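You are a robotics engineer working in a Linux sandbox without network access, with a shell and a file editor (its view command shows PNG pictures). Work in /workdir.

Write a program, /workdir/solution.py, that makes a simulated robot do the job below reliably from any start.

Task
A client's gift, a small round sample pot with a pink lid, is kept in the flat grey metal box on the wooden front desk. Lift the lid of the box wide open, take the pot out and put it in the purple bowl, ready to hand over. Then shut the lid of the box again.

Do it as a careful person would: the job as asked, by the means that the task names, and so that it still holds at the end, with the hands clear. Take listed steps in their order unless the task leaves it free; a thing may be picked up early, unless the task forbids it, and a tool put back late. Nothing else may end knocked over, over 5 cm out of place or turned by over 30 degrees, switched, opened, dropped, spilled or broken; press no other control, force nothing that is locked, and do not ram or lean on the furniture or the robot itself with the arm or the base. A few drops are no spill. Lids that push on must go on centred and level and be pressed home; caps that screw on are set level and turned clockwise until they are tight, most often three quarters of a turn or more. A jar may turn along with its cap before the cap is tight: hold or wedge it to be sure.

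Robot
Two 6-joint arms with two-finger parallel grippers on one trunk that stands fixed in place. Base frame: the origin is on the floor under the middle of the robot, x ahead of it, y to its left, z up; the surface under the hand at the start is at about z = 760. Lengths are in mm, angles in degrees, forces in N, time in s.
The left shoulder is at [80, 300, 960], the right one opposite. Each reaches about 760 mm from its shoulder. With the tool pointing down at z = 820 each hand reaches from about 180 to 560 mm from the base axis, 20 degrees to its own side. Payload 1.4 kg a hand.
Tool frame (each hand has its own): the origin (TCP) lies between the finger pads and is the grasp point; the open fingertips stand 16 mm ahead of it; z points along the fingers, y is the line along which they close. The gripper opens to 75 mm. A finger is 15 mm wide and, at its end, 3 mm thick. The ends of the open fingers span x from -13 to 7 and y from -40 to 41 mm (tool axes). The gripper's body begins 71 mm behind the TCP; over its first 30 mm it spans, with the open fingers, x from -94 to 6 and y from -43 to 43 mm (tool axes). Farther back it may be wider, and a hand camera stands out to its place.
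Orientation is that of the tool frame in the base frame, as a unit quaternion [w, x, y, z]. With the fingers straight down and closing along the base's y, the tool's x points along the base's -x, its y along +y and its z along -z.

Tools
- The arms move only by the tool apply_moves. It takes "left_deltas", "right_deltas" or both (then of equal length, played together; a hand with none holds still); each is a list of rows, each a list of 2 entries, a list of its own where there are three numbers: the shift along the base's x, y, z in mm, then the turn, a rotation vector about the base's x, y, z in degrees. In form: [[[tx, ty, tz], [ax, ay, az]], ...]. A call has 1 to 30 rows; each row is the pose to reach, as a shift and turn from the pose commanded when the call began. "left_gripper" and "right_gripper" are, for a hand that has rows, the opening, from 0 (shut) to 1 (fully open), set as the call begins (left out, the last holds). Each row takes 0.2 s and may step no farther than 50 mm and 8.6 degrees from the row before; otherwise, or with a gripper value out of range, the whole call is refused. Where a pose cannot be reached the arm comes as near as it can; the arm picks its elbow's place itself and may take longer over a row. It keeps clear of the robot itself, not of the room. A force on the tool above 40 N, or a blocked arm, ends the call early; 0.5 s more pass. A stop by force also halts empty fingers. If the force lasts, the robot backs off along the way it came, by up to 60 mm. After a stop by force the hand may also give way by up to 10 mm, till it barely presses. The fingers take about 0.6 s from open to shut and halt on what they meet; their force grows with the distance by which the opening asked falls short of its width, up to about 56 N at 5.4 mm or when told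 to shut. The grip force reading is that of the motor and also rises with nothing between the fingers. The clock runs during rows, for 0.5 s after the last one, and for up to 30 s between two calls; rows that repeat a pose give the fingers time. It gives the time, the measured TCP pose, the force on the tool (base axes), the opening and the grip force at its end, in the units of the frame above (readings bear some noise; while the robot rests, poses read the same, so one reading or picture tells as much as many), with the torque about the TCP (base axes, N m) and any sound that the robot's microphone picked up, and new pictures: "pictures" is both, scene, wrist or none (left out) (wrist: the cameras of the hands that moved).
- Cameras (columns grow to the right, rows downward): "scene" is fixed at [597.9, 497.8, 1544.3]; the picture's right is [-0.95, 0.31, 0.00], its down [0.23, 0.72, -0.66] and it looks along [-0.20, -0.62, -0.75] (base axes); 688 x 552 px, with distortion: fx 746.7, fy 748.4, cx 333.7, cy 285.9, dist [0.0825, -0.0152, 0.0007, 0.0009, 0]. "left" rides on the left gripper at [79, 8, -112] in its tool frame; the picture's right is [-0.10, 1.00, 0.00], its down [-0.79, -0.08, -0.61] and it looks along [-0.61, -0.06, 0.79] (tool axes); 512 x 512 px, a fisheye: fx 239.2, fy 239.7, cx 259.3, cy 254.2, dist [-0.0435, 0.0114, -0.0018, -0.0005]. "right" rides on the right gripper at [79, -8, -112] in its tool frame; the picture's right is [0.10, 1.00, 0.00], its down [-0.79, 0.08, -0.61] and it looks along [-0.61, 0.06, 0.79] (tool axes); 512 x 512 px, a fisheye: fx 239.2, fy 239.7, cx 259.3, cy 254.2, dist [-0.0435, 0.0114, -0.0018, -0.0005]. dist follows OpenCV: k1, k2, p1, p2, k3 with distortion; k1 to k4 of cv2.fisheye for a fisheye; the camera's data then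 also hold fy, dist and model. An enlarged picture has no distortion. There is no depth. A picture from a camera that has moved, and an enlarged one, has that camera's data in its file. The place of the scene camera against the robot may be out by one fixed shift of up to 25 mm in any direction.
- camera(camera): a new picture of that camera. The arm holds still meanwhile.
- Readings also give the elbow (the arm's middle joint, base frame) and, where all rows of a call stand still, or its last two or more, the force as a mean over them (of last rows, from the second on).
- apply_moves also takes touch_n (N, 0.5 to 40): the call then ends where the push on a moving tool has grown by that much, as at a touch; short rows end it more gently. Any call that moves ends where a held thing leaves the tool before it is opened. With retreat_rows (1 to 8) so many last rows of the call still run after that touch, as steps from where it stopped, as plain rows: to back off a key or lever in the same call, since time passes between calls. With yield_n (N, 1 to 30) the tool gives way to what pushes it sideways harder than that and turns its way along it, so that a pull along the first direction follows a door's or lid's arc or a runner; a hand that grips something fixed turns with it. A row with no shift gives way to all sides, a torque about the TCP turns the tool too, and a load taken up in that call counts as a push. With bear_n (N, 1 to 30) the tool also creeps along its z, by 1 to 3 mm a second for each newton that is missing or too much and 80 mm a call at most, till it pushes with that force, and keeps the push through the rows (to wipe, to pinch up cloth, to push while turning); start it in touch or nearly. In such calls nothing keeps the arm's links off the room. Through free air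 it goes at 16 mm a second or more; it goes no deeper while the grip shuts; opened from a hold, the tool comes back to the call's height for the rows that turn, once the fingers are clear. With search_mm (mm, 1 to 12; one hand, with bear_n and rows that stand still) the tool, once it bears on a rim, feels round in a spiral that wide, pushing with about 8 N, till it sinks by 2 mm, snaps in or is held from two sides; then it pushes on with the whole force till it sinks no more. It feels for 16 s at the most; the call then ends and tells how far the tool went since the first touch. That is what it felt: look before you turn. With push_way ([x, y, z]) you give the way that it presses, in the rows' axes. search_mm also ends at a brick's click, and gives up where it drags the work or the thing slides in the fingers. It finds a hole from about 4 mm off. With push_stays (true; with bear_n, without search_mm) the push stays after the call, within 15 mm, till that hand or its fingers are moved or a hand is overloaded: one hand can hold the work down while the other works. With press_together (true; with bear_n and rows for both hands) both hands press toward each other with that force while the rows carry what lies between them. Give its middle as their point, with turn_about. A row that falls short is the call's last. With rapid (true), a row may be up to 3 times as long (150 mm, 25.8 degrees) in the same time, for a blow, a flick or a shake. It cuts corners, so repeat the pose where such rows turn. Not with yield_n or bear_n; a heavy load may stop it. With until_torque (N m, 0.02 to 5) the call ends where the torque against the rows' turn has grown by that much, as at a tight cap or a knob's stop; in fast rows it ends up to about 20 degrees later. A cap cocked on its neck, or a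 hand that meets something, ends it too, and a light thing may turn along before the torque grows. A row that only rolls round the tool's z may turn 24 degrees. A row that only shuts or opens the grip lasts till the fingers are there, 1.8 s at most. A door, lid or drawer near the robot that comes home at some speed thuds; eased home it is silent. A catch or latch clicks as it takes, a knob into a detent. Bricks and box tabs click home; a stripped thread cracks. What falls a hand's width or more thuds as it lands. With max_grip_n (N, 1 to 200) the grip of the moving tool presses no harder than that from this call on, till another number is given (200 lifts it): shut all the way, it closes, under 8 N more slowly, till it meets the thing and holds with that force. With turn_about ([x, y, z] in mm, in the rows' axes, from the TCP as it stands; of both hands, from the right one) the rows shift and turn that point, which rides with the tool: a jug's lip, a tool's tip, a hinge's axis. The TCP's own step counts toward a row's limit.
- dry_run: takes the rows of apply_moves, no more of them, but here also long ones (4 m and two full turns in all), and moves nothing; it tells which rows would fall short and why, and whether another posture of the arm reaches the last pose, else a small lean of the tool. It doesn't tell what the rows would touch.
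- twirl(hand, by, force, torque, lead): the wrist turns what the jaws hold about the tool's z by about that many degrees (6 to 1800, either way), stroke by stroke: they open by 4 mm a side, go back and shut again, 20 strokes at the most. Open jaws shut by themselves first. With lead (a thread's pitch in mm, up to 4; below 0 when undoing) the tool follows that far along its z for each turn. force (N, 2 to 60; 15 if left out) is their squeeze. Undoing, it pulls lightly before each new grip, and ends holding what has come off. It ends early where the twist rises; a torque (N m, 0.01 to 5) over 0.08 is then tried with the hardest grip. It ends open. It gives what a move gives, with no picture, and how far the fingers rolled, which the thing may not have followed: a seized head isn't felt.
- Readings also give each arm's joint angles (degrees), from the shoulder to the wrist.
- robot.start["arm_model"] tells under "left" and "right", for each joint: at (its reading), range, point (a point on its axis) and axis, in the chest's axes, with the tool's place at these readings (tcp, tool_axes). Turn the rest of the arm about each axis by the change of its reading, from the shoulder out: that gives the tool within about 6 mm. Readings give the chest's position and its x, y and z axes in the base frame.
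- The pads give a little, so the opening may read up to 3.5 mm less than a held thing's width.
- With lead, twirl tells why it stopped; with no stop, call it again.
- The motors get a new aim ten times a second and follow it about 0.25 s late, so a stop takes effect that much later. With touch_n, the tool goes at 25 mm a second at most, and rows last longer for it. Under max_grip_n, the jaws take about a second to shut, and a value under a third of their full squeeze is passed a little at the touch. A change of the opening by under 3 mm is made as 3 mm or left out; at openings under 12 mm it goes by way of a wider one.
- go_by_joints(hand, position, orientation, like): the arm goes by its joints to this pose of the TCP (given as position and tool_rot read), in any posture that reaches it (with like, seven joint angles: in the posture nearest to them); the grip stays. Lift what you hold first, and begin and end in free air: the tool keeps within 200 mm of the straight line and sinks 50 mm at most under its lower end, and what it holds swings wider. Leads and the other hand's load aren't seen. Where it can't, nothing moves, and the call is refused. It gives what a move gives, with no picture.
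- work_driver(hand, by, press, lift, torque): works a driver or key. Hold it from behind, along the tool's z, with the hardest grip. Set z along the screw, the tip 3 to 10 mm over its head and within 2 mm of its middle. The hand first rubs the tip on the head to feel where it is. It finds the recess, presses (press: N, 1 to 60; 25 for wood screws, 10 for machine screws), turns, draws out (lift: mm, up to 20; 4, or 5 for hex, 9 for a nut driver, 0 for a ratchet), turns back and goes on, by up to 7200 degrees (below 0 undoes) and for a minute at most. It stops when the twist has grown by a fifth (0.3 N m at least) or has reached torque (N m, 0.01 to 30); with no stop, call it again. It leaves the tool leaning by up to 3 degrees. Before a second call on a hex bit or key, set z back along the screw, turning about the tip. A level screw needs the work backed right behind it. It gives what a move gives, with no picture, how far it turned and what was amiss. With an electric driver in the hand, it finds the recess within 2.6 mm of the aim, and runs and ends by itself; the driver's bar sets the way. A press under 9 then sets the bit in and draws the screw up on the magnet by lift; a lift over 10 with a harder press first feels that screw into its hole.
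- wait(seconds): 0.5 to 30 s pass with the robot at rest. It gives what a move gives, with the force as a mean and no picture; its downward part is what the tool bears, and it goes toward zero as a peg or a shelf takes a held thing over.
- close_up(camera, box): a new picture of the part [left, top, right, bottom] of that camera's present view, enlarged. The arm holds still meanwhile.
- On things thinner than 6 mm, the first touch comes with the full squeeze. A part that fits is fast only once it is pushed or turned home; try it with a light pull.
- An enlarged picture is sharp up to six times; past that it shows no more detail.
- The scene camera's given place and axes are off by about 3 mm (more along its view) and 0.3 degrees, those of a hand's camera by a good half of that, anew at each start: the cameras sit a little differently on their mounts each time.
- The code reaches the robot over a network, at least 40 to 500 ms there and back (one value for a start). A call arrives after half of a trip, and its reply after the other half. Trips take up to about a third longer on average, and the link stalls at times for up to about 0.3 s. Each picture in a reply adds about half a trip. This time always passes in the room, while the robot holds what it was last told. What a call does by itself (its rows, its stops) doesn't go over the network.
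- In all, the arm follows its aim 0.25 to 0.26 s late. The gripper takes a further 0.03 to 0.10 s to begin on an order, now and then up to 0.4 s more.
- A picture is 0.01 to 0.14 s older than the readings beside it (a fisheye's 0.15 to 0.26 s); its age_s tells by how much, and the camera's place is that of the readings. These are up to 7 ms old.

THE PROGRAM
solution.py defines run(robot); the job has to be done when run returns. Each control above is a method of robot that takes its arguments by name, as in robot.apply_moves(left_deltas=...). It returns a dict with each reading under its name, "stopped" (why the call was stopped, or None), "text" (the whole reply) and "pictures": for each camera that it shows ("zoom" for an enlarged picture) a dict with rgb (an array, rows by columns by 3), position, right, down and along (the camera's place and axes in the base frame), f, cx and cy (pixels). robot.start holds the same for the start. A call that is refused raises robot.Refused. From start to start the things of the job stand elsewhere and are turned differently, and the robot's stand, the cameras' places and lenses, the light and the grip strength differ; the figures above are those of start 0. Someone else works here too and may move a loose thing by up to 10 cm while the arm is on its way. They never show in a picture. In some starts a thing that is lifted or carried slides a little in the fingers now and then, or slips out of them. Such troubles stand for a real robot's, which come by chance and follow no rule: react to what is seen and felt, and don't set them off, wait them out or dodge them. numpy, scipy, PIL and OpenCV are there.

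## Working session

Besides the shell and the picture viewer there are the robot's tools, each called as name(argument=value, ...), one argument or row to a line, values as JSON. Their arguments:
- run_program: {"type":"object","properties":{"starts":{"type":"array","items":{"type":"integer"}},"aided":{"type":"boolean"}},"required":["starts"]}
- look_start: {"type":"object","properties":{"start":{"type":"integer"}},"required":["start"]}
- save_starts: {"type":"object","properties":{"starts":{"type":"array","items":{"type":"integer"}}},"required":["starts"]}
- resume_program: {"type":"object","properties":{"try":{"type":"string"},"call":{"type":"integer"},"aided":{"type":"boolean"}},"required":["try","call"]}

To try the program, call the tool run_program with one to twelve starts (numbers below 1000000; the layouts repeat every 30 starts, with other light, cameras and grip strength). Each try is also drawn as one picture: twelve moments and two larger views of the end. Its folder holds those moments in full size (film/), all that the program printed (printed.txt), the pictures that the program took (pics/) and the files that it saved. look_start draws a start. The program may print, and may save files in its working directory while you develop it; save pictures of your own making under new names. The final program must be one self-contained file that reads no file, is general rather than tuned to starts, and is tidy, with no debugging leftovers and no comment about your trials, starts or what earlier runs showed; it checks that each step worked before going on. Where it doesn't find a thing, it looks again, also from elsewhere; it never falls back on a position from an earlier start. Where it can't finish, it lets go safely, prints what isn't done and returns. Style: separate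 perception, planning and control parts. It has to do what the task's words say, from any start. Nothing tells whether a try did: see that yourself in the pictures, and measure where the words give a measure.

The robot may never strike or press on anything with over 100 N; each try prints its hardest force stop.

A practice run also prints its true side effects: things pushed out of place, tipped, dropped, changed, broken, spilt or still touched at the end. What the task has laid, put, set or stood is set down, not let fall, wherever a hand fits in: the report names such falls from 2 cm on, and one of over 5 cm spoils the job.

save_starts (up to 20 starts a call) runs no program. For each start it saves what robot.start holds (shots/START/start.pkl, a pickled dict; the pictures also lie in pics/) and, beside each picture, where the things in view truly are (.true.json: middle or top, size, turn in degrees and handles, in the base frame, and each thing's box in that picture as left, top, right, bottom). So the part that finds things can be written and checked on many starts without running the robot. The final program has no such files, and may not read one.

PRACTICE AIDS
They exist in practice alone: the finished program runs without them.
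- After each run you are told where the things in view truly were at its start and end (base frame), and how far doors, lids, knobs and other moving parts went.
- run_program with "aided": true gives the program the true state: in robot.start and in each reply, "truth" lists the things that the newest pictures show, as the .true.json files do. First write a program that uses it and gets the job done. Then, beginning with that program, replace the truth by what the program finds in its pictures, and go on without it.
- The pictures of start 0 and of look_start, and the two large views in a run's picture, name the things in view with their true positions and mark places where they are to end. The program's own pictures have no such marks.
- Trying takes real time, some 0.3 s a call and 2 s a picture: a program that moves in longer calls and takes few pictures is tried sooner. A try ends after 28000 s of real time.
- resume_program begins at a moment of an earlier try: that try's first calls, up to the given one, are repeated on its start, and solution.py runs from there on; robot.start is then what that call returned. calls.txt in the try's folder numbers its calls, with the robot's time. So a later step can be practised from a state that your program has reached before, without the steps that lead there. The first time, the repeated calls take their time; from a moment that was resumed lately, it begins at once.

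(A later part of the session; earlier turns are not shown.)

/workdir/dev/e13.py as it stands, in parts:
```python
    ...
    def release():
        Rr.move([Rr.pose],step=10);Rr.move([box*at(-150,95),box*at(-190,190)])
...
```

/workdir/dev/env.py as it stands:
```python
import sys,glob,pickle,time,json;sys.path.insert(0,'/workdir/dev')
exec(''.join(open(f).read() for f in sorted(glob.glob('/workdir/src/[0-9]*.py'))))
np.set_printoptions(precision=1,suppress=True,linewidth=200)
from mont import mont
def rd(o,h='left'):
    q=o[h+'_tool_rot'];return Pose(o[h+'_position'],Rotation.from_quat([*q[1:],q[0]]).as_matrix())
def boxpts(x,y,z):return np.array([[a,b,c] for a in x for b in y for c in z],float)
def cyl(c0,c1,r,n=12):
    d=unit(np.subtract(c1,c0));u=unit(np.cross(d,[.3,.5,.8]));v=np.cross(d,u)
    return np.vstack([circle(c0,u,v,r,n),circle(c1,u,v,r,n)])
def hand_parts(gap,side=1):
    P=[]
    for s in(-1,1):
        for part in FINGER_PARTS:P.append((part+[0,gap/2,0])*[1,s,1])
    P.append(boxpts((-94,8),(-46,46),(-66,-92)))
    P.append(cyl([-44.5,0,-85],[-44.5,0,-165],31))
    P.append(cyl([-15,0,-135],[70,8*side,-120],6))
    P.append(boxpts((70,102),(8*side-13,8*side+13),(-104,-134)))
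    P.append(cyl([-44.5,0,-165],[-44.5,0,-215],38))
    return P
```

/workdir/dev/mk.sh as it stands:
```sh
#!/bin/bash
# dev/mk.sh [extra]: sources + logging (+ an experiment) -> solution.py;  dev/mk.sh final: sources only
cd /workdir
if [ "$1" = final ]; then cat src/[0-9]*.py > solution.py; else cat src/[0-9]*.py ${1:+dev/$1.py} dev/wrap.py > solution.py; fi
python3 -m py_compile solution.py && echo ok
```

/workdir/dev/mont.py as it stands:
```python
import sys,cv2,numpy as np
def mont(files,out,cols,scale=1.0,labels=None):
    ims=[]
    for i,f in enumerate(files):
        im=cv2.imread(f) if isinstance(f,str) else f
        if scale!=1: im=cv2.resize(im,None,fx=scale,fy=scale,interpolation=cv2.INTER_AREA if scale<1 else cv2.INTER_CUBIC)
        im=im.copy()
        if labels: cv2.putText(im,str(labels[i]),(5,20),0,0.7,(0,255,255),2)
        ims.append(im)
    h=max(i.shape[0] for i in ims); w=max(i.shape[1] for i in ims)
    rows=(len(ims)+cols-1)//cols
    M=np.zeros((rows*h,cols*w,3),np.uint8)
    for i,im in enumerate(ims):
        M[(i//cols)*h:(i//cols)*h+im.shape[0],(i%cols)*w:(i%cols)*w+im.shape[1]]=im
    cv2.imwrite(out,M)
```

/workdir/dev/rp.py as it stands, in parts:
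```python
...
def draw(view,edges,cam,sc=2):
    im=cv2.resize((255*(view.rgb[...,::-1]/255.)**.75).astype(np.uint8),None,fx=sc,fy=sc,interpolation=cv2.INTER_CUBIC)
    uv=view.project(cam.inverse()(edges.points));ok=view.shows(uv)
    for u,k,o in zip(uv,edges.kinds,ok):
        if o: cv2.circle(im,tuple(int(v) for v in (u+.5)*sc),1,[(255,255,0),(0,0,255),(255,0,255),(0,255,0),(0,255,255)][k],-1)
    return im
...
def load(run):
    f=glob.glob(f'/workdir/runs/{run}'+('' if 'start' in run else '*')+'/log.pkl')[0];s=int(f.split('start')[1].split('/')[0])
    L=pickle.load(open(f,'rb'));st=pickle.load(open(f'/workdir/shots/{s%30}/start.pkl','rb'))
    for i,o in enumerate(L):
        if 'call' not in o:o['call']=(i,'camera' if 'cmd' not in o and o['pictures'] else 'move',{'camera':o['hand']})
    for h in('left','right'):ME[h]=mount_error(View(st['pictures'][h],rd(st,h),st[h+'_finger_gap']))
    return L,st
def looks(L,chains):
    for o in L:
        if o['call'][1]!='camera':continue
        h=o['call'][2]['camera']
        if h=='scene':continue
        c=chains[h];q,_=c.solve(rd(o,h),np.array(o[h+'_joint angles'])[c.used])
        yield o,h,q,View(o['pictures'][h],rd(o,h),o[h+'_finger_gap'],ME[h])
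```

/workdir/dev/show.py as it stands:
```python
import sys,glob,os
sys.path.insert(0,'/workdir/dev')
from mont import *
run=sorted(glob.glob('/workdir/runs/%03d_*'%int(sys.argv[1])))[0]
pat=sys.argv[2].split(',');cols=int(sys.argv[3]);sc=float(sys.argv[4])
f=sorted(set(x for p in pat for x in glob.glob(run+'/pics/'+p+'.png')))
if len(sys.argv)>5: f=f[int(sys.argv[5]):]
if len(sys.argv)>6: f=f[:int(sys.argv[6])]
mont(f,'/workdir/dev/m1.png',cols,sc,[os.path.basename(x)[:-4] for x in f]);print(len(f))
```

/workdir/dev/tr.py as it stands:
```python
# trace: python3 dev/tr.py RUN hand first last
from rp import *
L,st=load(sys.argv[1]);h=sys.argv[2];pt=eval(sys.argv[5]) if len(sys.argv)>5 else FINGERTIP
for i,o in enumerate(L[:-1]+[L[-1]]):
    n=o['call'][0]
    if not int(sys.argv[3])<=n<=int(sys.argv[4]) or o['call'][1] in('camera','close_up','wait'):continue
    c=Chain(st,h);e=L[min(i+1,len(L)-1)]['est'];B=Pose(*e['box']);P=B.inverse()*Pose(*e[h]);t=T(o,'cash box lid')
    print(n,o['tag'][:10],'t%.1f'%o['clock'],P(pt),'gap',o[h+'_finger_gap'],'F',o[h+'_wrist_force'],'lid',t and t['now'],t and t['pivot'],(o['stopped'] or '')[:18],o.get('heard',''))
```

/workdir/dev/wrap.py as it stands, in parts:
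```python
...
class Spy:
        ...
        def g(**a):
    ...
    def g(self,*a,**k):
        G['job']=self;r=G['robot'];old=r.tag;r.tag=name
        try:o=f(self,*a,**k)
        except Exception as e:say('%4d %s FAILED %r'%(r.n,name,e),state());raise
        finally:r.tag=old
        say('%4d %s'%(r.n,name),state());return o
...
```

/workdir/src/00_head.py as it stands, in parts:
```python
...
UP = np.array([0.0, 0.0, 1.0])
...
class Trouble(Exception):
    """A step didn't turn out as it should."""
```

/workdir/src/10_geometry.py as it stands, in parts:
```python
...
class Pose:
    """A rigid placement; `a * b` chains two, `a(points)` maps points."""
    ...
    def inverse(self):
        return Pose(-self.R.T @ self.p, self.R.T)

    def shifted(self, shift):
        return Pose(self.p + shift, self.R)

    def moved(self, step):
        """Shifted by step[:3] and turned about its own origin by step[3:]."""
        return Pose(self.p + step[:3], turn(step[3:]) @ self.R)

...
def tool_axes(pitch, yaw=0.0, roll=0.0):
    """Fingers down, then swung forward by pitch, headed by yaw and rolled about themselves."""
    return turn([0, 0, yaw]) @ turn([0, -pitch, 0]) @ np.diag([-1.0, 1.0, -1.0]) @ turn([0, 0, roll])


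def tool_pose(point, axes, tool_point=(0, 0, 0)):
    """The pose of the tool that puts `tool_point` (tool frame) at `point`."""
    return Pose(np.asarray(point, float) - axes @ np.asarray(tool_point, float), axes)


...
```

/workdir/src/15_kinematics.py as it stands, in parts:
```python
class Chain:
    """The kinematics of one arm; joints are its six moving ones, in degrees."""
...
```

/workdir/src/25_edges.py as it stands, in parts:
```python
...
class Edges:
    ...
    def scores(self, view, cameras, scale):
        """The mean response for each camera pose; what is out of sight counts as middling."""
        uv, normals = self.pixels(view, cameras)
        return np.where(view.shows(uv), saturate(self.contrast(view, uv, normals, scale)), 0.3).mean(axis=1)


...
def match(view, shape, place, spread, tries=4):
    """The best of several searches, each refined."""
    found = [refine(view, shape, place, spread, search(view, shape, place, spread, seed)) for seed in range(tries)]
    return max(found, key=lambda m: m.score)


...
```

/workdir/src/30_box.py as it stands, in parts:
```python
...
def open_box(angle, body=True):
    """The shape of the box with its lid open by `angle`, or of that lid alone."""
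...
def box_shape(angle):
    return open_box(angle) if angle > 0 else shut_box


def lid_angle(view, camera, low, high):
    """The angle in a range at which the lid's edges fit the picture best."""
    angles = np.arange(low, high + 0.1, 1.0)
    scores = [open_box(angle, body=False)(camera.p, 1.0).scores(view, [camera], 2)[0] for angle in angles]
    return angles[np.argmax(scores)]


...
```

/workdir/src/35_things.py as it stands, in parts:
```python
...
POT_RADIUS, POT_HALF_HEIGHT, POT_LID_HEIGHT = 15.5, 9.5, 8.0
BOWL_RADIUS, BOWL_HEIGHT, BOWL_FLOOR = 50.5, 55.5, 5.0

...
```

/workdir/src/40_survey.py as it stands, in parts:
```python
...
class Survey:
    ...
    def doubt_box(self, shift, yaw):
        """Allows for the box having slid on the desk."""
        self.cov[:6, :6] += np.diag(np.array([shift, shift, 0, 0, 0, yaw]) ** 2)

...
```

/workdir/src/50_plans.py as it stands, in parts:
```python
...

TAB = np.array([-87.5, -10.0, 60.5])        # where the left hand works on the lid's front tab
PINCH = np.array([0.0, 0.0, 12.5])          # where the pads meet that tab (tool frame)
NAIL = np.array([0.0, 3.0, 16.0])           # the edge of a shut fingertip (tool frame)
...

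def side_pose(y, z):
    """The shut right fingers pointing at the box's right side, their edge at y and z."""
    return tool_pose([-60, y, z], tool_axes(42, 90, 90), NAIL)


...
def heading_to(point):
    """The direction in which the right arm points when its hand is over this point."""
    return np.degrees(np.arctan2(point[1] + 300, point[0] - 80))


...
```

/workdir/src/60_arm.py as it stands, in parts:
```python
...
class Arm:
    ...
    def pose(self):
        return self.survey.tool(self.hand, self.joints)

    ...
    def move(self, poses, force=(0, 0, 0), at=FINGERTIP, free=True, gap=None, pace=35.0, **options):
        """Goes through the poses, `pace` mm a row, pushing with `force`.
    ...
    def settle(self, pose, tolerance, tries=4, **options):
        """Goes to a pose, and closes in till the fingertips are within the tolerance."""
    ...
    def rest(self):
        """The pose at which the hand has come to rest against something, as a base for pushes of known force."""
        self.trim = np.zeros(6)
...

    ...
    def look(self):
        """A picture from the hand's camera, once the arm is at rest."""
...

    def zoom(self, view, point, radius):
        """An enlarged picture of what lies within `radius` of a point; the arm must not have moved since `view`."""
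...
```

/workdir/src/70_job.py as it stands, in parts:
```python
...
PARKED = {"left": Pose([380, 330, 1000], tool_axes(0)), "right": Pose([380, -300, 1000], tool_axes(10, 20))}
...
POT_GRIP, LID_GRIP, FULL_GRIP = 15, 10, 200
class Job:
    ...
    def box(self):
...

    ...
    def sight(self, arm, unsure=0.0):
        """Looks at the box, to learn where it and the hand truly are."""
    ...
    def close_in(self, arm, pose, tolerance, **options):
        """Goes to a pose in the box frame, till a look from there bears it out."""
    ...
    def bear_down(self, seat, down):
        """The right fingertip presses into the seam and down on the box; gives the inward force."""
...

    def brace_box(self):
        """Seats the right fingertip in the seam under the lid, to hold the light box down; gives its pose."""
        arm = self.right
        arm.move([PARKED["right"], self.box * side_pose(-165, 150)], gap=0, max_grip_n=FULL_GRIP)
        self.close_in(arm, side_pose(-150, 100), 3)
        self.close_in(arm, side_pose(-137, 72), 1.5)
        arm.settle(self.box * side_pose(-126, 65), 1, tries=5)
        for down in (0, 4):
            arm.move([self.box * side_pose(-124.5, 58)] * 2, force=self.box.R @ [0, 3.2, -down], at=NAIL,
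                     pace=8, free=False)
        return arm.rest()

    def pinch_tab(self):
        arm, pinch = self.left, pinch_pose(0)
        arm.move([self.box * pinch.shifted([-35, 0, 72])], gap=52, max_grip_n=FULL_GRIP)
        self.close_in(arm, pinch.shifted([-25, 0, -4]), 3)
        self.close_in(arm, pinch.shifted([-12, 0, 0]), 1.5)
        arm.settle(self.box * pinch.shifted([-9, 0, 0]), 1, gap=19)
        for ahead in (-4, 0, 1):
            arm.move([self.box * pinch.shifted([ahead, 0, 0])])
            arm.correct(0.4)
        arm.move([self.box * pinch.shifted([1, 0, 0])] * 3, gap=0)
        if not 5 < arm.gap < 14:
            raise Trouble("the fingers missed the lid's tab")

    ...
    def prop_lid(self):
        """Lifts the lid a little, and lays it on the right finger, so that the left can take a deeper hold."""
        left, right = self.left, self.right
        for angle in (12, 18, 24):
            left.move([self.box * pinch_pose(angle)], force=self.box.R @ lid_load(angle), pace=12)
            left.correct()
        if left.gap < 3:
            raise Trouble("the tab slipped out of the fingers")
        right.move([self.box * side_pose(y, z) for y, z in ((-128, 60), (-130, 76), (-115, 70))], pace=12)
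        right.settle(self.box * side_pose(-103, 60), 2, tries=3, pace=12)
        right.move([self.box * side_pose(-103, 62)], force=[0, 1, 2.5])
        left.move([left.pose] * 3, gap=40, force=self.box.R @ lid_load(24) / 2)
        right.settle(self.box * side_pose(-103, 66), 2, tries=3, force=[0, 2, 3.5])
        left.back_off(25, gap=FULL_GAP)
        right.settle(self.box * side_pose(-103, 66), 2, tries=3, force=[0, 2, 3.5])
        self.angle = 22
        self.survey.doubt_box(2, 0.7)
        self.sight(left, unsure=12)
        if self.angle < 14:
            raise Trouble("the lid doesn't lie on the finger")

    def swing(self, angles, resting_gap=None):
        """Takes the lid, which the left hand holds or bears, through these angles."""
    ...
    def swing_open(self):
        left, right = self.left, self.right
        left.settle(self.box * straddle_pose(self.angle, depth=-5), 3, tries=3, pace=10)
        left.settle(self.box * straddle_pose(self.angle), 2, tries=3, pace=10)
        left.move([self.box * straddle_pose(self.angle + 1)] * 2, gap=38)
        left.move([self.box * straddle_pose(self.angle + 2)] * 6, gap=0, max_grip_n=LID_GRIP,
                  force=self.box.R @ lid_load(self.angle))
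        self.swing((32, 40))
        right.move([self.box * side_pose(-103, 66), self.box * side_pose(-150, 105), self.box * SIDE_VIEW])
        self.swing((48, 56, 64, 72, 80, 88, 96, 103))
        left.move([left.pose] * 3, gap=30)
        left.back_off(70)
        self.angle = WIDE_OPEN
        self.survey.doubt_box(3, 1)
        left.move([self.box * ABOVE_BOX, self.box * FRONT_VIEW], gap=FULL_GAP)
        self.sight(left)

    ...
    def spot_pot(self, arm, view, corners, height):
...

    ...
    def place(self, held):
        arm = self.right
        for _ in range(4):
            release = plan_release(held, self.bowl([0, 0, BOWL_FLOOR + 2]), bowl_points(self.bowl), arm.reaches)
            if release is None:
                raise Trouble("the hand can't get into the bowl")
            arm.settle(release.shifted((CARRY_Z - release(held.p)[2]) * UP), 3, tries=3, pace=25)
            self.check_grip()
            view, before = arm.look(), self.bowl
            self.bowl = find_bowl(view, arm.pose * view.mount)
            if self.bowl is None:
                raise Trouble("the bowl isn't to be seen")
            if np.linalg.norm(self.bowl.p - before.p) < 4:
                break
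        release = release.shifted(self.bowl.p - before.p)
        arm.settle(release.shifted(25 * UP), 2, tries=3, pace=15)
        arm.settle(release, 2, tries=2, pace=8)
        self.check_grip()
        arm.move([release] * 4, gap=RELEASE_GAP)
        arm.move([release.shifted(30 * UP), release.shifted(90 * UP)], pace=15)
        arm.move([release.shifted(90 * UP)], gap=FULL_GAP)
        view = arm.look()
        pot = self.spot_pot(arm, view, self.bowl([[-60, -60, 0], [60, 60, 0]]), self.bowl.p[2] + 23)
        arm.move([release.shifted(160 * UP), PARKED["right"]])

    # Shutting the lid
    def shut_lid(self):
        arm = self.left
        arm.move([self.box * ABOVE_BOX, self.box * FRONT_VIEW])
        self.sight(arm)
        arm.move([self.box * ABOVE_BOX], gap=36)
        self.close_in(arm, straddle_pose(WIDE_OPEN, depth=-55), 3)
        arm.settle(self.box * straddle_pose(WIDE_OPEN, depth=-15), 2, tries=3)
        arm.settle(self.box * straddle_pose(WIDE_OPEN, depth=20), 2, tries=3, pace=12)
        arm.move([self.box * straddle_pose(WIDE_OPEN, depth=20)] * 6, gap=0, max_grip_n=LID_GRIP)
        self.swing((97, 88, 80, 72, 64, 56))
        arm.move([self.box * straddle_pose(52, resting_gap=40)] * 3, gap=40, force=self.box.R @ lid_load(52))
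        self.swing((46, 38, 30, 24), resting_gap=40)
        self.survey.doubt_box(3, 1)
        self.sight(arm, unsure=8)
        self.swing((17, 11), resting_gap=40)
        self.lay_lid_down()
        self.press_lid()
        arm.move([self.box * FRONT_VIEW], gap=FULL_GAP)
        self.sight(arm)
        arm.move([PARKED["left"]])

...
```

```bash
cd /workdir && python3 - <<'E'
p='src/50_plans.py';s=open(p).read()
s=s.replace("TAB = np.array([-87.5, -10.0, 60.5])        # where the left hand works on the lid's front tab\n","TAB = np.array([-87.5, -10.0, 60.0])        # where the left hand works on the lid's front tab\nSEAT = np.array([-60.0, -120.0, 49.5])      # where the right hand bears on the ledge under the lid\n")
s=s.replace('''def side_pose(y, z):
    """The shut right fingers pointing at the box's right side, their edge at y and z."""
    return tool_pose([-60, y, z], tool_axes(42, 90, 90), NAIL)''','''def side_pose(inward, up):
    """The shut right fingers pointing at the box's right side, their edge so far from its seat."""
    return tool_pose(SEAT + [0, inward, up], tool_axes(42, 90, 90), NAIL)''')
open(p,'w').write(s)
p='src/70_job.py';s=open(p).read()
a=s.index("    def brace_box(self)");b=s.index("    def pinch_tab(self)")
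s=s[:a]+'''    def brace_box(self):
        """Seats the right fingertip on the ledge under the lid, to hold the light box down; gives its pose."""
        arm = self.right
        arm.move([PARKED["right"], self.box * side_pose(-40, 95)], gap=0, max_grip_n=FULL_GRIP)
        self.close_in(arm, side_pose(-28, 45), 3)
        self.close_in(arm, side_pose(-12, 14), 1.5)
        arm.settle(self.box * side_pose(-3, 8), 1.5)
        arm.move([self.box * side_pose(1, 8)] * 2, force=self.box.R @ [0, 3, 0], at=NAIL, pace=8, free=False)
        wall = arm.rest()
        for down in (3, 6):
            self.bear_down(wall, down)
        if abs(self.box.inverse()(arm.pose(NAIL))[2] - SEAT[2]) > 6:
            raise Trouble("the fingertip missed the ledge")
        return arm.rest()

'''+s[b:]
s=s.replace("for ahead in (-4, 0, 1):","for ahead in (-4, 0, 2):").replace("pinch.shifted([1, 0, 0])] * 3, gap=0)","pinch.shifted([2, 0, 0])] * 3, gap=0)")
s=s.replace("for y, z in ((-128, 60), (-130, 76), (-115, 70))]","for y, z in ((-2, 3), (-4, 19), (11, 13))]").replace("side_pose(y, z) for y, z in","side_pose(*way) for way in")
s=s.replace("side_pose(-103, 60)","side_pose(23, 3)").replace("side_pose(-103, 62)","side_pose(23, 5)").replace("side_pose(-103, 66)","side_pose(23, 9)").replace("side_pose(-150, 105)","side_pose(-24, 48)")
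open(p,'w').write(s)
E
dev/mk.sh
```

```text
ok
```

run_program(
  starts=[1],
  aided=true,
)

```text
start 1: the program ran to its end; ended at 208 s after 156 calls; force stops 0; side effects: cash box lid is still touched; picture: runs/023_start1/film.png
truly, at the start (base frame, mm): cash box lid middle [528.0, 121.0, 836.0], turned to -0.0 degrees (shut 0.0, open 105.0); mask bowl middle [447.0, -90.0, 788.0], turned 142.0 degrees; gift card middle [420.0, -310.0, 760.0], turned -100.0 degrees; body tape measure middle [416.0, 350.0, 768.0], turned -180.0 degrees; tube of hand cream middle [520.0, 350.0, 825.0], turned -100.0 degrees; cash box middle [530.0, 121.0, 786.0], turned -90.0 degrees; receipt printer feed button middle [649.0, -325.0, 891.0], slid to -0.0 (shut 0.0, open 2.0); card reader middle [534.0, 88.0, 804.0], turned 180.0 degrees; dust cloth middle [462.0, 548.0, 763.0], its own corners [[372.0, 660.0, 763.0], [349.0, 464.0, 764.0], [546.0, 440.0, 764.0], [569.0, 636.0, 764.0]], 100% lying open; receipt printer middle [720.0, -280.0, 824.0], turned -90.0 degrees; front desk left top drawer middle [490.0, 490.0, 621.0], slid to 0.0 (shut 0.0, open 343.0); aroma diffuser power switch middle [625.0, -546.0, 786.0], turned to -7.0 degrees (shut -7.0, open 7.0); receipt printer paper lid middle [745.0, -280.0, 879.0], turned to -0.0 degrees (shut 0.0, open 95.0); aroma diffuser lid middle [703.0, -520.0, 879.0], turned to -0.0 degrees (shut 0.0, open 100.0); aroma diffuser middle [696.0, -520.0, 815.0], turned -90.0 degrees; tissue box middle [770.0, 320.0, 796.0], turned -88.0 degrees
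truly, at the end (base frame, mm): cash box lid middle [546.0, 122.0, 872.0], turned to 25.1 degrees (shut 0.0, open 105.0); sample pot of cream middle [440.0, -100.0, 773.0], turned -153.0 degrees; mask bowl middle [447.0, -90.0, 788.0], turned 142.0 degrees; card reader five key middle [534.0, 132.0, 802.0], slid to -0.0 (shut 0.0, open 2.0); card reader enter key middle [519.0, 164.0, 792.0], slid to -0.0 (shut 0.0, open 2.0); card reader middle [533.0, 91.0, 799.0], turned 179.0 degrees; card reader cancel key middle [552.0, 164.0, 797.0], slid to -0.0 (shut 0.0, open 2.0); cash box middle [530.0, 123.0, 786.0], turned -90.0 degrees; lid of the jar of sugar scrub middle [545.0, 208.0, 813.0], turned -172.0 degrees; jar of sugar scrub middle [545.0, 207.0, 790.0], turned -172.0 degrees; gift card middle [420.0, -310.0, 760.0], turned -100.0 degrees; tube of hand cream middle [520.0, 350.0, 825.0], turned -100.0 degrees; body tape measure middle [416.0, 350.0, 768.0], turned -180.0 degrees; tissue box middle [770.0, 320.0, 796.0], turned -88.0 degrees; receipt printer paper lid middle [745.0, -280.0, 879.0], turned to -0.0 degrees (shut 0.0, open 95.0); receipt printer middle [720.0, -280.0, 824.0], turned -90.0 degrees
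truly, parts that move: cash box lid turns from 0 (shut) to 105 (open) degrees: -0 at the start, -0 to 105 on the way, 25.1 at the end; receipt printer feed button slides from 0 (shut) to 2 (open) mm: -0 at the start, -0 to -0 on the way, -0 at the end; front desk left top drawer slides from 0 (shut) to 343 (open) mm: 0 at the start, 0 to 0 on the way, 0 at the end; aroma diffuser power switch turns from -7 (shut) to 7 (open) degrees: -7 at the start, -7 to -7 on the way, -7 at the end; receipt printer paper lid turns from 0 (shut) to 95 (open) degrees: -0 at the start, -0 to -0 on the way, -0 at the end; aroma diffuser lid turns from 0 (shut) to 100 (open) degrees: -0 at the start, -0 to -0 on the way, -0 at the end; front desk right top drawer slides from 0 (shut) to 343 (open) mm: 0 at the start, 0 to 0 on the way, 0 at the end; card reader enter key slides from 0 (shut) to 2 (open) mm: -0 at the start, -0 to -0 on the way, -0 at the end
EXC
```

```bash
cd /workdir && cat runs/023_start1/dev.txt | cut -c1-180
```

```text
   7   look [-5.   1.5 -2.  -0.6 -1.2 -0. ] maha 0.7 share 0.80
   7 find_box t=13 lid -0.0 piv [616.0, 121.0, 814.0] off [ 1.4 -7.9  0.2] bowl [447.0, -90.0, 788.0] gaps 75.1 75.1
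  11   look [-4.3 -5.1 -6.7  1.  -1.2 -1.3] maha 1.2 share 0.76
  16   look [2.3 0.2 0.2 0.1 0.5 0.1] maha 1.2 share 0.73
       bear 3 [-117.8   59.2] left [-156.5   64.1  190.2] 75.1
       bear 6 [-118.6   50.3] left [-156.5   64.1  190.2] 75.1
  20 brace_box t=32 lid -0.0 piv [616.0, 121.0, 814.0] off [ 2.2 -0.9  0.5] bowl [447.0, -90.0, 788.0] gaps 75.1 0.0
  24   look [-0.7  2.9 -0.6 -0.2  0.1 -0.7] maha 0.8 share 0.75
  28   look [ 0.3 -0.5 -1.5  0.1 -0.3  0.1] maha 1.1 share 0.71
  36 pinch_tab t=50 lid -0.0 piv [616.0, 121.0, 814.0] off [ 2.2 -1.3  0.5] bowl [447.0, -90.0, 788.0] gaps 9.6 0.0
       bear 6 [-118.   50.] left [-87.8  -9.6  59.7] 9.6
       bear 6 [-118.   50.] left [-89.  -12.1  60.8] 9.6
       bear 6 [-118.   50.] left [-88.9 -12.   61.1] 9.3
       bear 8 [-118.    49.2] left [-88.3 -11.6  71.5] 8.7
       bear 5 [-117.9   50.1] left [-86.4 -11.8  84. ] 7.8
  45 release_catch t=61 lid 8.0 piv [616.0, 121.0, 814.0] off [ 2.2 -1.3  0.5] bowl [447.0, -90.0, 788.0] gaps 7.8 0.0
  61   look [ 2.  -0.1 -0.  -0.1  0.1  0.3] maha 0.9 share 0.85
  61 prop_lid t=77 lid 21.9 piv [616.0, 121.0, 814.0] off [ 1.1 -1.7  0.4] pot [511.0, 142.0, 805.0] tilt 15 bowl [447.0, -90.0, 788.0] gaps 74.8 0.0
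  70 swing t=89 lid 37.2 piv [617.0, 122.0, 814.0] off [ 0.1 -2.7  0.4] pot [511.0, 144.0, 804.0] tilt 15 bowl [447.0, -90.0, 788.0] gaps 25.5 0.0
  79 swing t=103 lid 104.5 piv [617.0, 122.0, 814.0] off [ 0.1 -2.7  0.4] pot [511.0, 144.0, 804.0] tilt 15 bowl [447.0, -90.0, 788.0] gaps 11.9 0.0
  84   look [ 3.6 -2.4  3.3  0.   0.5  0.5] maha 1.1 share 0.88
  84 swing_open t=112 lid 105.0 piv [616.0, 122.0, 814.0] off [-0.9 -2.2  0.1] pot [510.0, 144.0, 804.0] tilt 15 bowl [447.0, -90.0, 788.0] gaps 75.1 0.0
  87   look [-3.3 -2.8  0.9  0.2  0.2 -0.1] maha 1.1 share 0.83
  88   fit_pot [ 6.1  2.  -6.1] [-3.6 -1.1  9.3] share 0.94 cpu 0.3
  92   look [-4.5  0.3 -0.9 -0.3  0.   0.1] maha 1.0 share 0.81
  92   find_bowl [2.  0.8 1.1] [-0. -0. 10.] share 0.38 cpu 0.8
  98   look [ 0.6 -4.3 -0.2 -0.6  0.3  0.8] maha 1.3 share 0.88
  99   follow_pot [ 5.   1.3 -3.1] [-1.   2.2  9.7] share 0.89 cpu 0.3
 103   look [-0.5  0.  -0.2 -0.1  0.2 -0. ] maha 0.6 share 0.76
 104   follow_pot [ 3.8  0.7 -1.4] [-0.9  2.5  9.6] share 0.81 cpu 0.3
 113 pick t=150 lid 105.0 piv [617.0, 122.0, 814.0] off [-0.7  0.6  0.1] pot [510.0, 142.0, 864.0] tilt 13 bowl [447.0, -90.0, 788.0] gaps 75.1 30.7
 118   find_bowl [ 0.8 -1.6 -0.6] [ 0. -0. 10.] share 0.52 cpu 0.8
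 127   fit_pot None  share 0.42 cpu 1.2
 128   fit_pot None  share 0.31 cpu 1.2
 129 place t=172 lid 105.0 piv [617.0, 122.0, 814.0] off [-0.7  0.6  0.1] pot [440.0, -100.0, 773.0] tilt 0 bowl [447.0, -90.0, 788.0] gaps 75.1 74.5
 132   look [ 3.   0.   1.  -0.   0.1  0.3] maha 1.0 share 0.88
 138   look [-3.2  0.5  0.1  0.2  0.3  0. ] maha 1.0 share 0.80
 149 swing t=202 lid 57.8 piv [616.0, 122.0, 814.0] off [0.5 0.5 0. ] pot [440.0, -100.0, 773.0] tilt 0 bowl [447.0, -90.0, 788.0] gaps 15.1 74.5
 154 swing t=207 lid 25.2 piv [616.0, 122.0, 814.0] off [0.5 0.5 0. ] pot [440.0, -100.0, 773.0] tilt 0 bowl [447.0, -90.0, 788.0] gaps 40.3 74.5
 156 shut_lid FAILED Trouble("the box doesn't show where it was") t=208 lid 25.1 piv [616.0, 122.0, 814.0] off [0.5 0.5 0. ] pot [440.0, -100.0, 773.0] tilt 0 bowl [447.0, -90.0, 7
Traceback (most recent call last):
  File "solution.py", line 1369, in run
    try:_run(robot)
        ~~~~^^^^^^^
  File "solution.py", line 1303, in run
    job.shut_lid()
    ~~~~~~~~~~~~^^
  File "solution.py", line 1340, in g
    try:o=f(self,*a,**k)
          ~^^^^^^^^^^^^^
  File "solution.py", line 1265, in shut_lid
    self.sight(arm, unsure=8)
    ~~~~~~~~~~^^^^^^^^^^^^^^^
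  File "solution.py", line 1029, in sight
    raise Trouble("the box doesn't show where it was")
<run_path>.Trouble: the box doesn't show where it was
```

```bash
cd /workdir && python3 dev/show.py 23 '*left,*zoom,*right' 4 0.75 9 16; python3 dev/tr.py 023 right 105 124 POT_GRASP | cut -c1-90
```

```text
15
105 pick t140.4 [-18.5  22.9  58. ] gap 52.2 F [-0.4, -0.3, -0.5] lid 105.0 [616.0, 122.0,
106 pick t141.3 [-19.   22.4  58.5] gap 52.2 F [-2.8, -2.8, -1.5] lid 105.0 [616.0, 122.0,
107 pick t142.2 [-17.4  23.7  62.7] gap 52.2 F [10.4, 12.8, -1.1] lid 105.0 [616.0, 122.0,
108 pick t143.5 [-18.4  23.7  50. ] gap 52.2 F [4.2, 5.7, 0.5] lid 105.0 [617.0, 122.0, 81
109 pick t144.3 [-18.6  22.8  50.5] gap 52.2 F [-3.7, -4.2, 0.9] lid 105.0 [617.0, 122.0, 
110 pick t145.2 [-18.4  23.   51.3] gap 52.2 F [-5.0, -5.7, 0.2] lid 105.0 [617.0, 122.0, 
111 pick t147.2 [-17.2  24.2  49. ] gap 31.0 F [-2.9, -2.6, -0.4] lid 105.0 [617.0, 122.0,
112 pick t148.6 [-18.1  22.1  69.8] gap 30.7 F [7.8, 9.6, 0.6] lid 105.0 [617.0, 122.0, 81
113 pick t149.7 [-18.8  22.2 109.2] gap 30.7 F [-6.6, -7.5, -0.5] lid 105.0 [617.0, 122.0,
114 place t152.5 [ -77.1 -208.4  108.9] gap 30.7 F [-1.3, 0.8, -1.0] lid 105.0 [617.0, 122
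115 place t153.3 [ -82.2 -210.6  108.3] gap 30.7 F [1.7, 2.6, -0.6] lid 105.0 [617.0, 122.
116 place t154.2 [ -80.4 -210.4  111.6] gap 30.7 F [-1.5, 0.2, -2.4] lid 105.0 [617.0, 122
119 place t157.9 [ -82.  -211.1   57.3] gap 30.7 F [0.4, 0.2, 2.3] lid 105.0 [617.0, 122.0
120 place t158.8 [ -83.  -212.7   51.9] gap 30.7 F [-4.6, -2.2, 1.1] lid 105.0 [617.0, 122
121 place t160.2 [ -82.9 -212.5   28.2] gap 30.7 F [-1.3, 0.0, 3.0] lid 105.0 [617.0, 122.
122 place t161.7 [ -83.6 -212.6   26.9] gap 42.6 F [-0.9, 0.1, -0.1] lid 105.0 [617.0, 122
123 place t163.9 [ -83.8 -214.3  113.8] gap 42.6 F [-1.8, -1.7, -2.2] lid 105.0 [617.0, 12
124 place t165.2 [ -82.7 -212.9  115.7] gap 74.5 F [-0.5, -0.7, -1.7] lid 105.0 [617.0, 12
```

View /workdir/dev/m1.png

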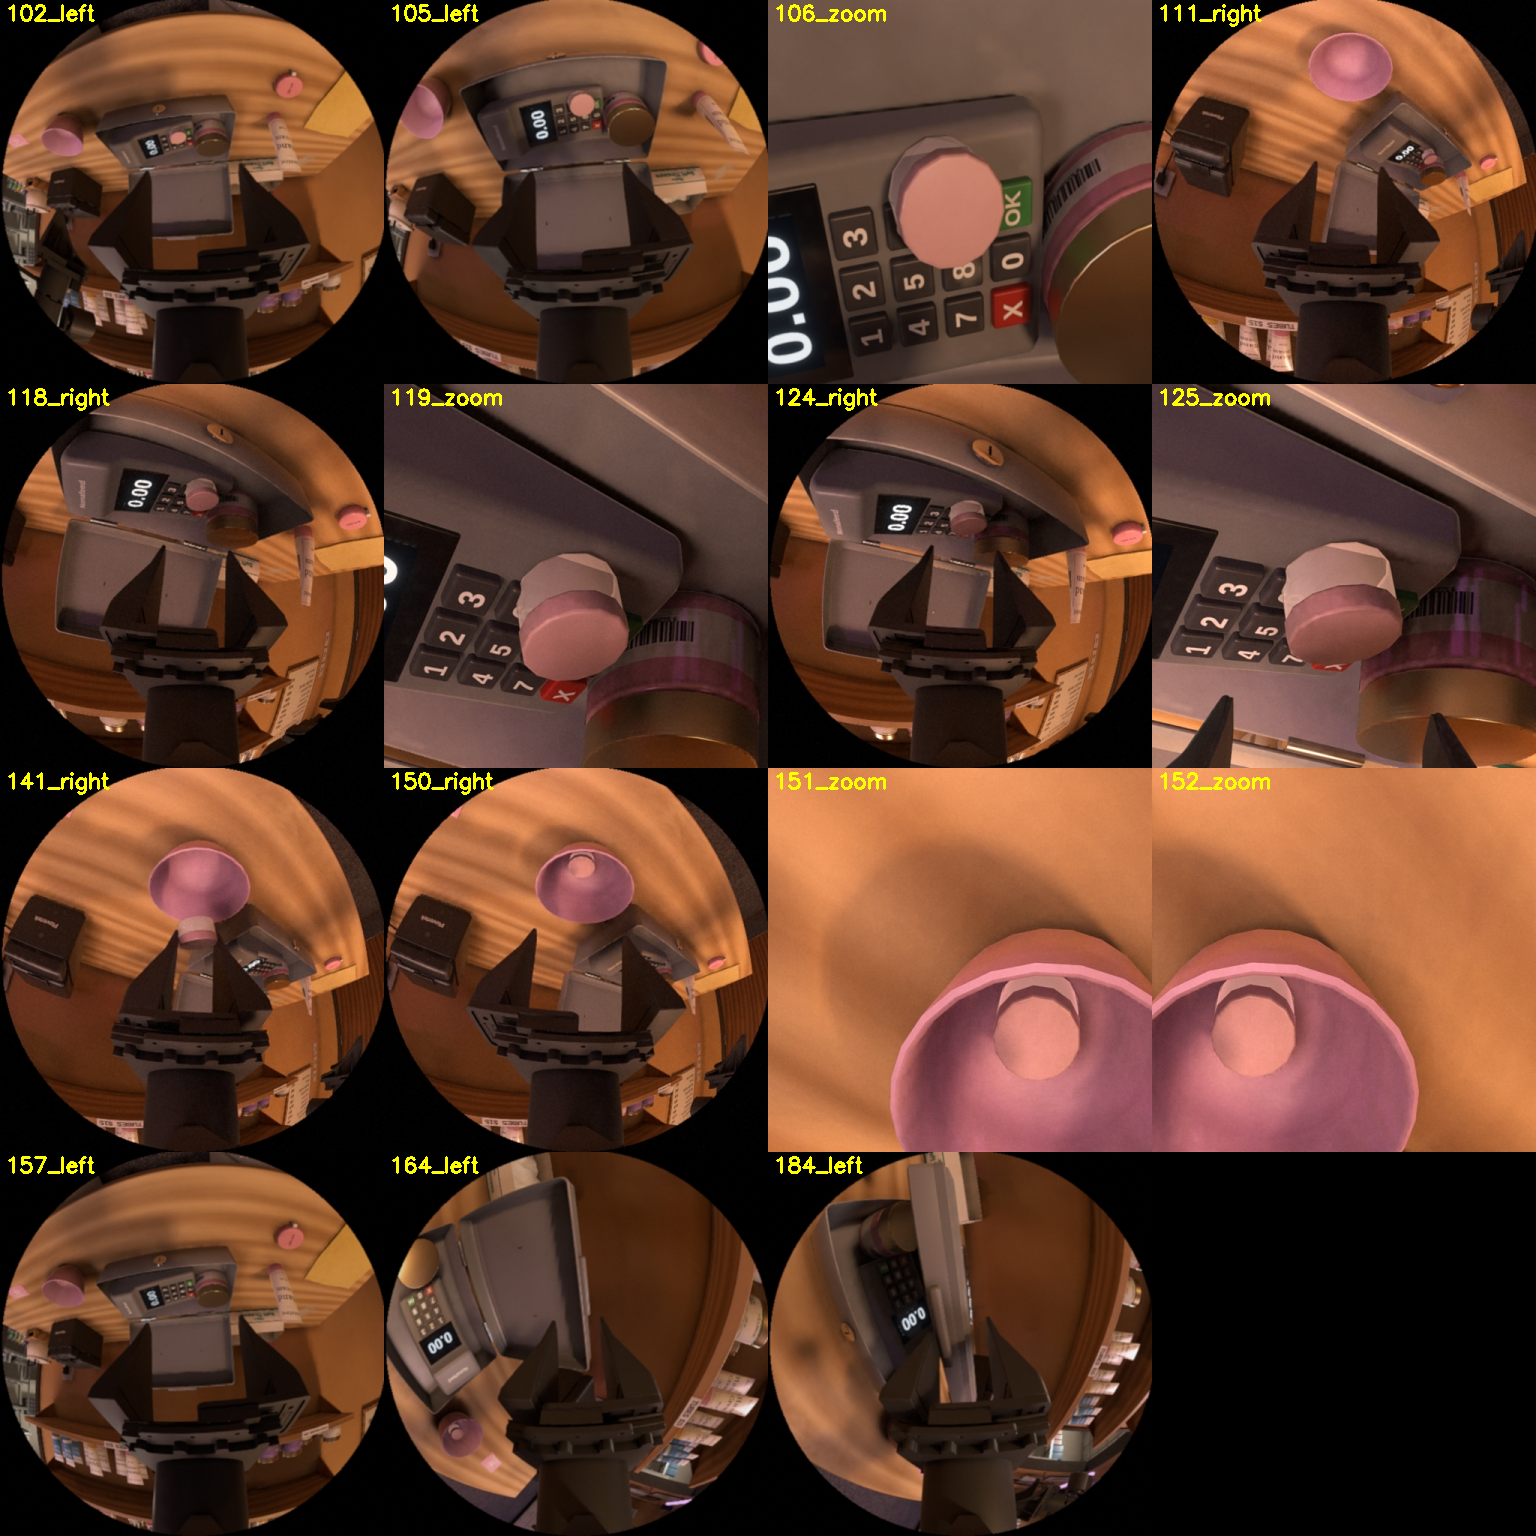

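```bash
cd /workdir && cat > dev/q.py <<'E'
from rp import *
L,st=load('023');ch={h:Chain(st,h) for h in('left','right')};ims=[]
for o,h,q,v in looks(L,ch):
    if o['call'][0]!=156:continue
    e=o['est'];g=Pose(*e['box']).inverse()*Pose(*e[h])*v.mount
    for a in(24,25,26,27,28):print(a,open_box(a,False)(g.p,1).scores(v,[g],2)[0].round(3),end='; ')
    print('scan',lid_angle(v,g,16,32))
    for a in(22,23,24,25,26,27,28):
        m=match(v,box_shape(a),g.moved,np.diag(np.array([5,5,5,1,1,1])**2));print(a,m.step,'%.2f %.3f'%(m.share,m.score))
        if a==25:c=g.moved(m.step);ims+=[draw(v,box_shape(a)(c.p,1),c,3)[:1150,100:1000],draw(v,box_shape(a)(g.p,1),g,3)[:1150,100:1000]]
mont(ims,'/workdir/dev/m1.png',2,.8)
E
python3 dev/q.py
```

```text
24 0.213; 25 0.522; 26 0.525; 27 0.317; 28 0.238; scan 26.0
22 [ -1.1   5.3 -11.6  -0.2  -0.5   0.2] 0.47 0.347
23 [-1.3  3.9 -7.7 -0.1 -0.4  0.1] 0.49 0.339
24 [ 5.6  1.5 -3.5  0.5  0.8  0.2] 0.57 0.383
25 [ 2.2 -0.3 -0.9  0.4  0.2  0.3] 0.72 0.418
26 [3.2 0.5 3.2 0.  1.2 0.2] 0.61 0.414
27 [ 1.3 -2.3  8.4  0.4  1.4  0.2] 0.73 0.419
28 [-1.8 -3.4 11.3  0.3  1.   0. ] 0.71 0.417
```

View /workdir/dev/m1.png

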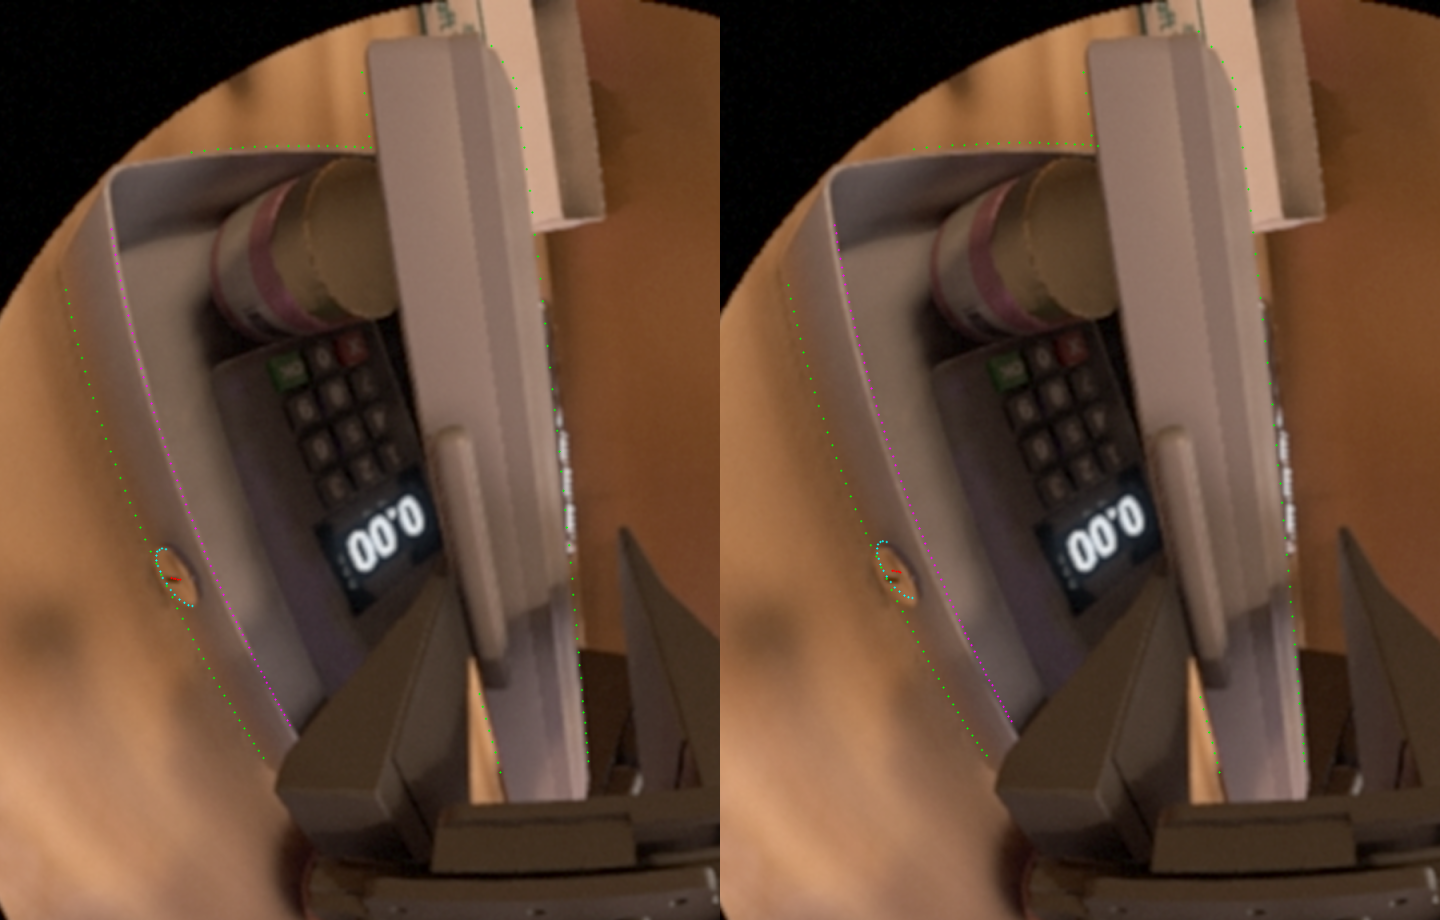

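```bash
cd /workdir && python3 - <<'E'
p='src/70_job.py';s=open(p).read()
s=s.replace('''        self.swing((46, 38, 30, 24), resting_gap=40)
        self.survey.doubt_box(3, 1)
        self.sight(arm, unsure=8)
        self.swing((17, 11), resting_gap=40)
''','''        self.swing((46, 38, 30, 23, 16, 10), resting_gap=40)
''')
s=s.replace('''        pot = self.spot_pot(arm, view, self.bowl([[-60, -60, 0], [60, 60, 0]]), self.bowl.p[2] + 23)
        arm.move([release.shifted(160 * UP), PARKED["right"]])
''','''        arm.zoom(view, self.bowl([0, 0, 20]), 45)
        arm.move([tool_pose(self.bowl([30, 0, 150]), tool_axes(15, heading_to(self.bowl.p)))])
        arm.zoom(arm.look(), self.bowl([0, 0, 20]), 45)
        arm.move([PARKED["right"]])
''')
open(p,'w').write(s)
E
sed -i 's/BOWL_FLOOR = 50.5, 55.5, 5.0/BOWL_FLOOR = 50.5, 55.5, 3.5/' src/35_things.py; dev/mk.sh
cat > dev/sum.sh <<'E'
#!/bin/bash
# dev/sum.sh RUN [grep -v pattern]
for d in /workdir/runs/$1_*; do echo "== $d"; grep -v "${2:-   look\|  bear }" $d/dev.txt | sed 's/ bowl \[[^]]*\]//; s/\.0\([],]\)/\1/g' | cut -c1-${3:-150}; done
E
chmod +x dev/sum.sh
```

```text
ok
```

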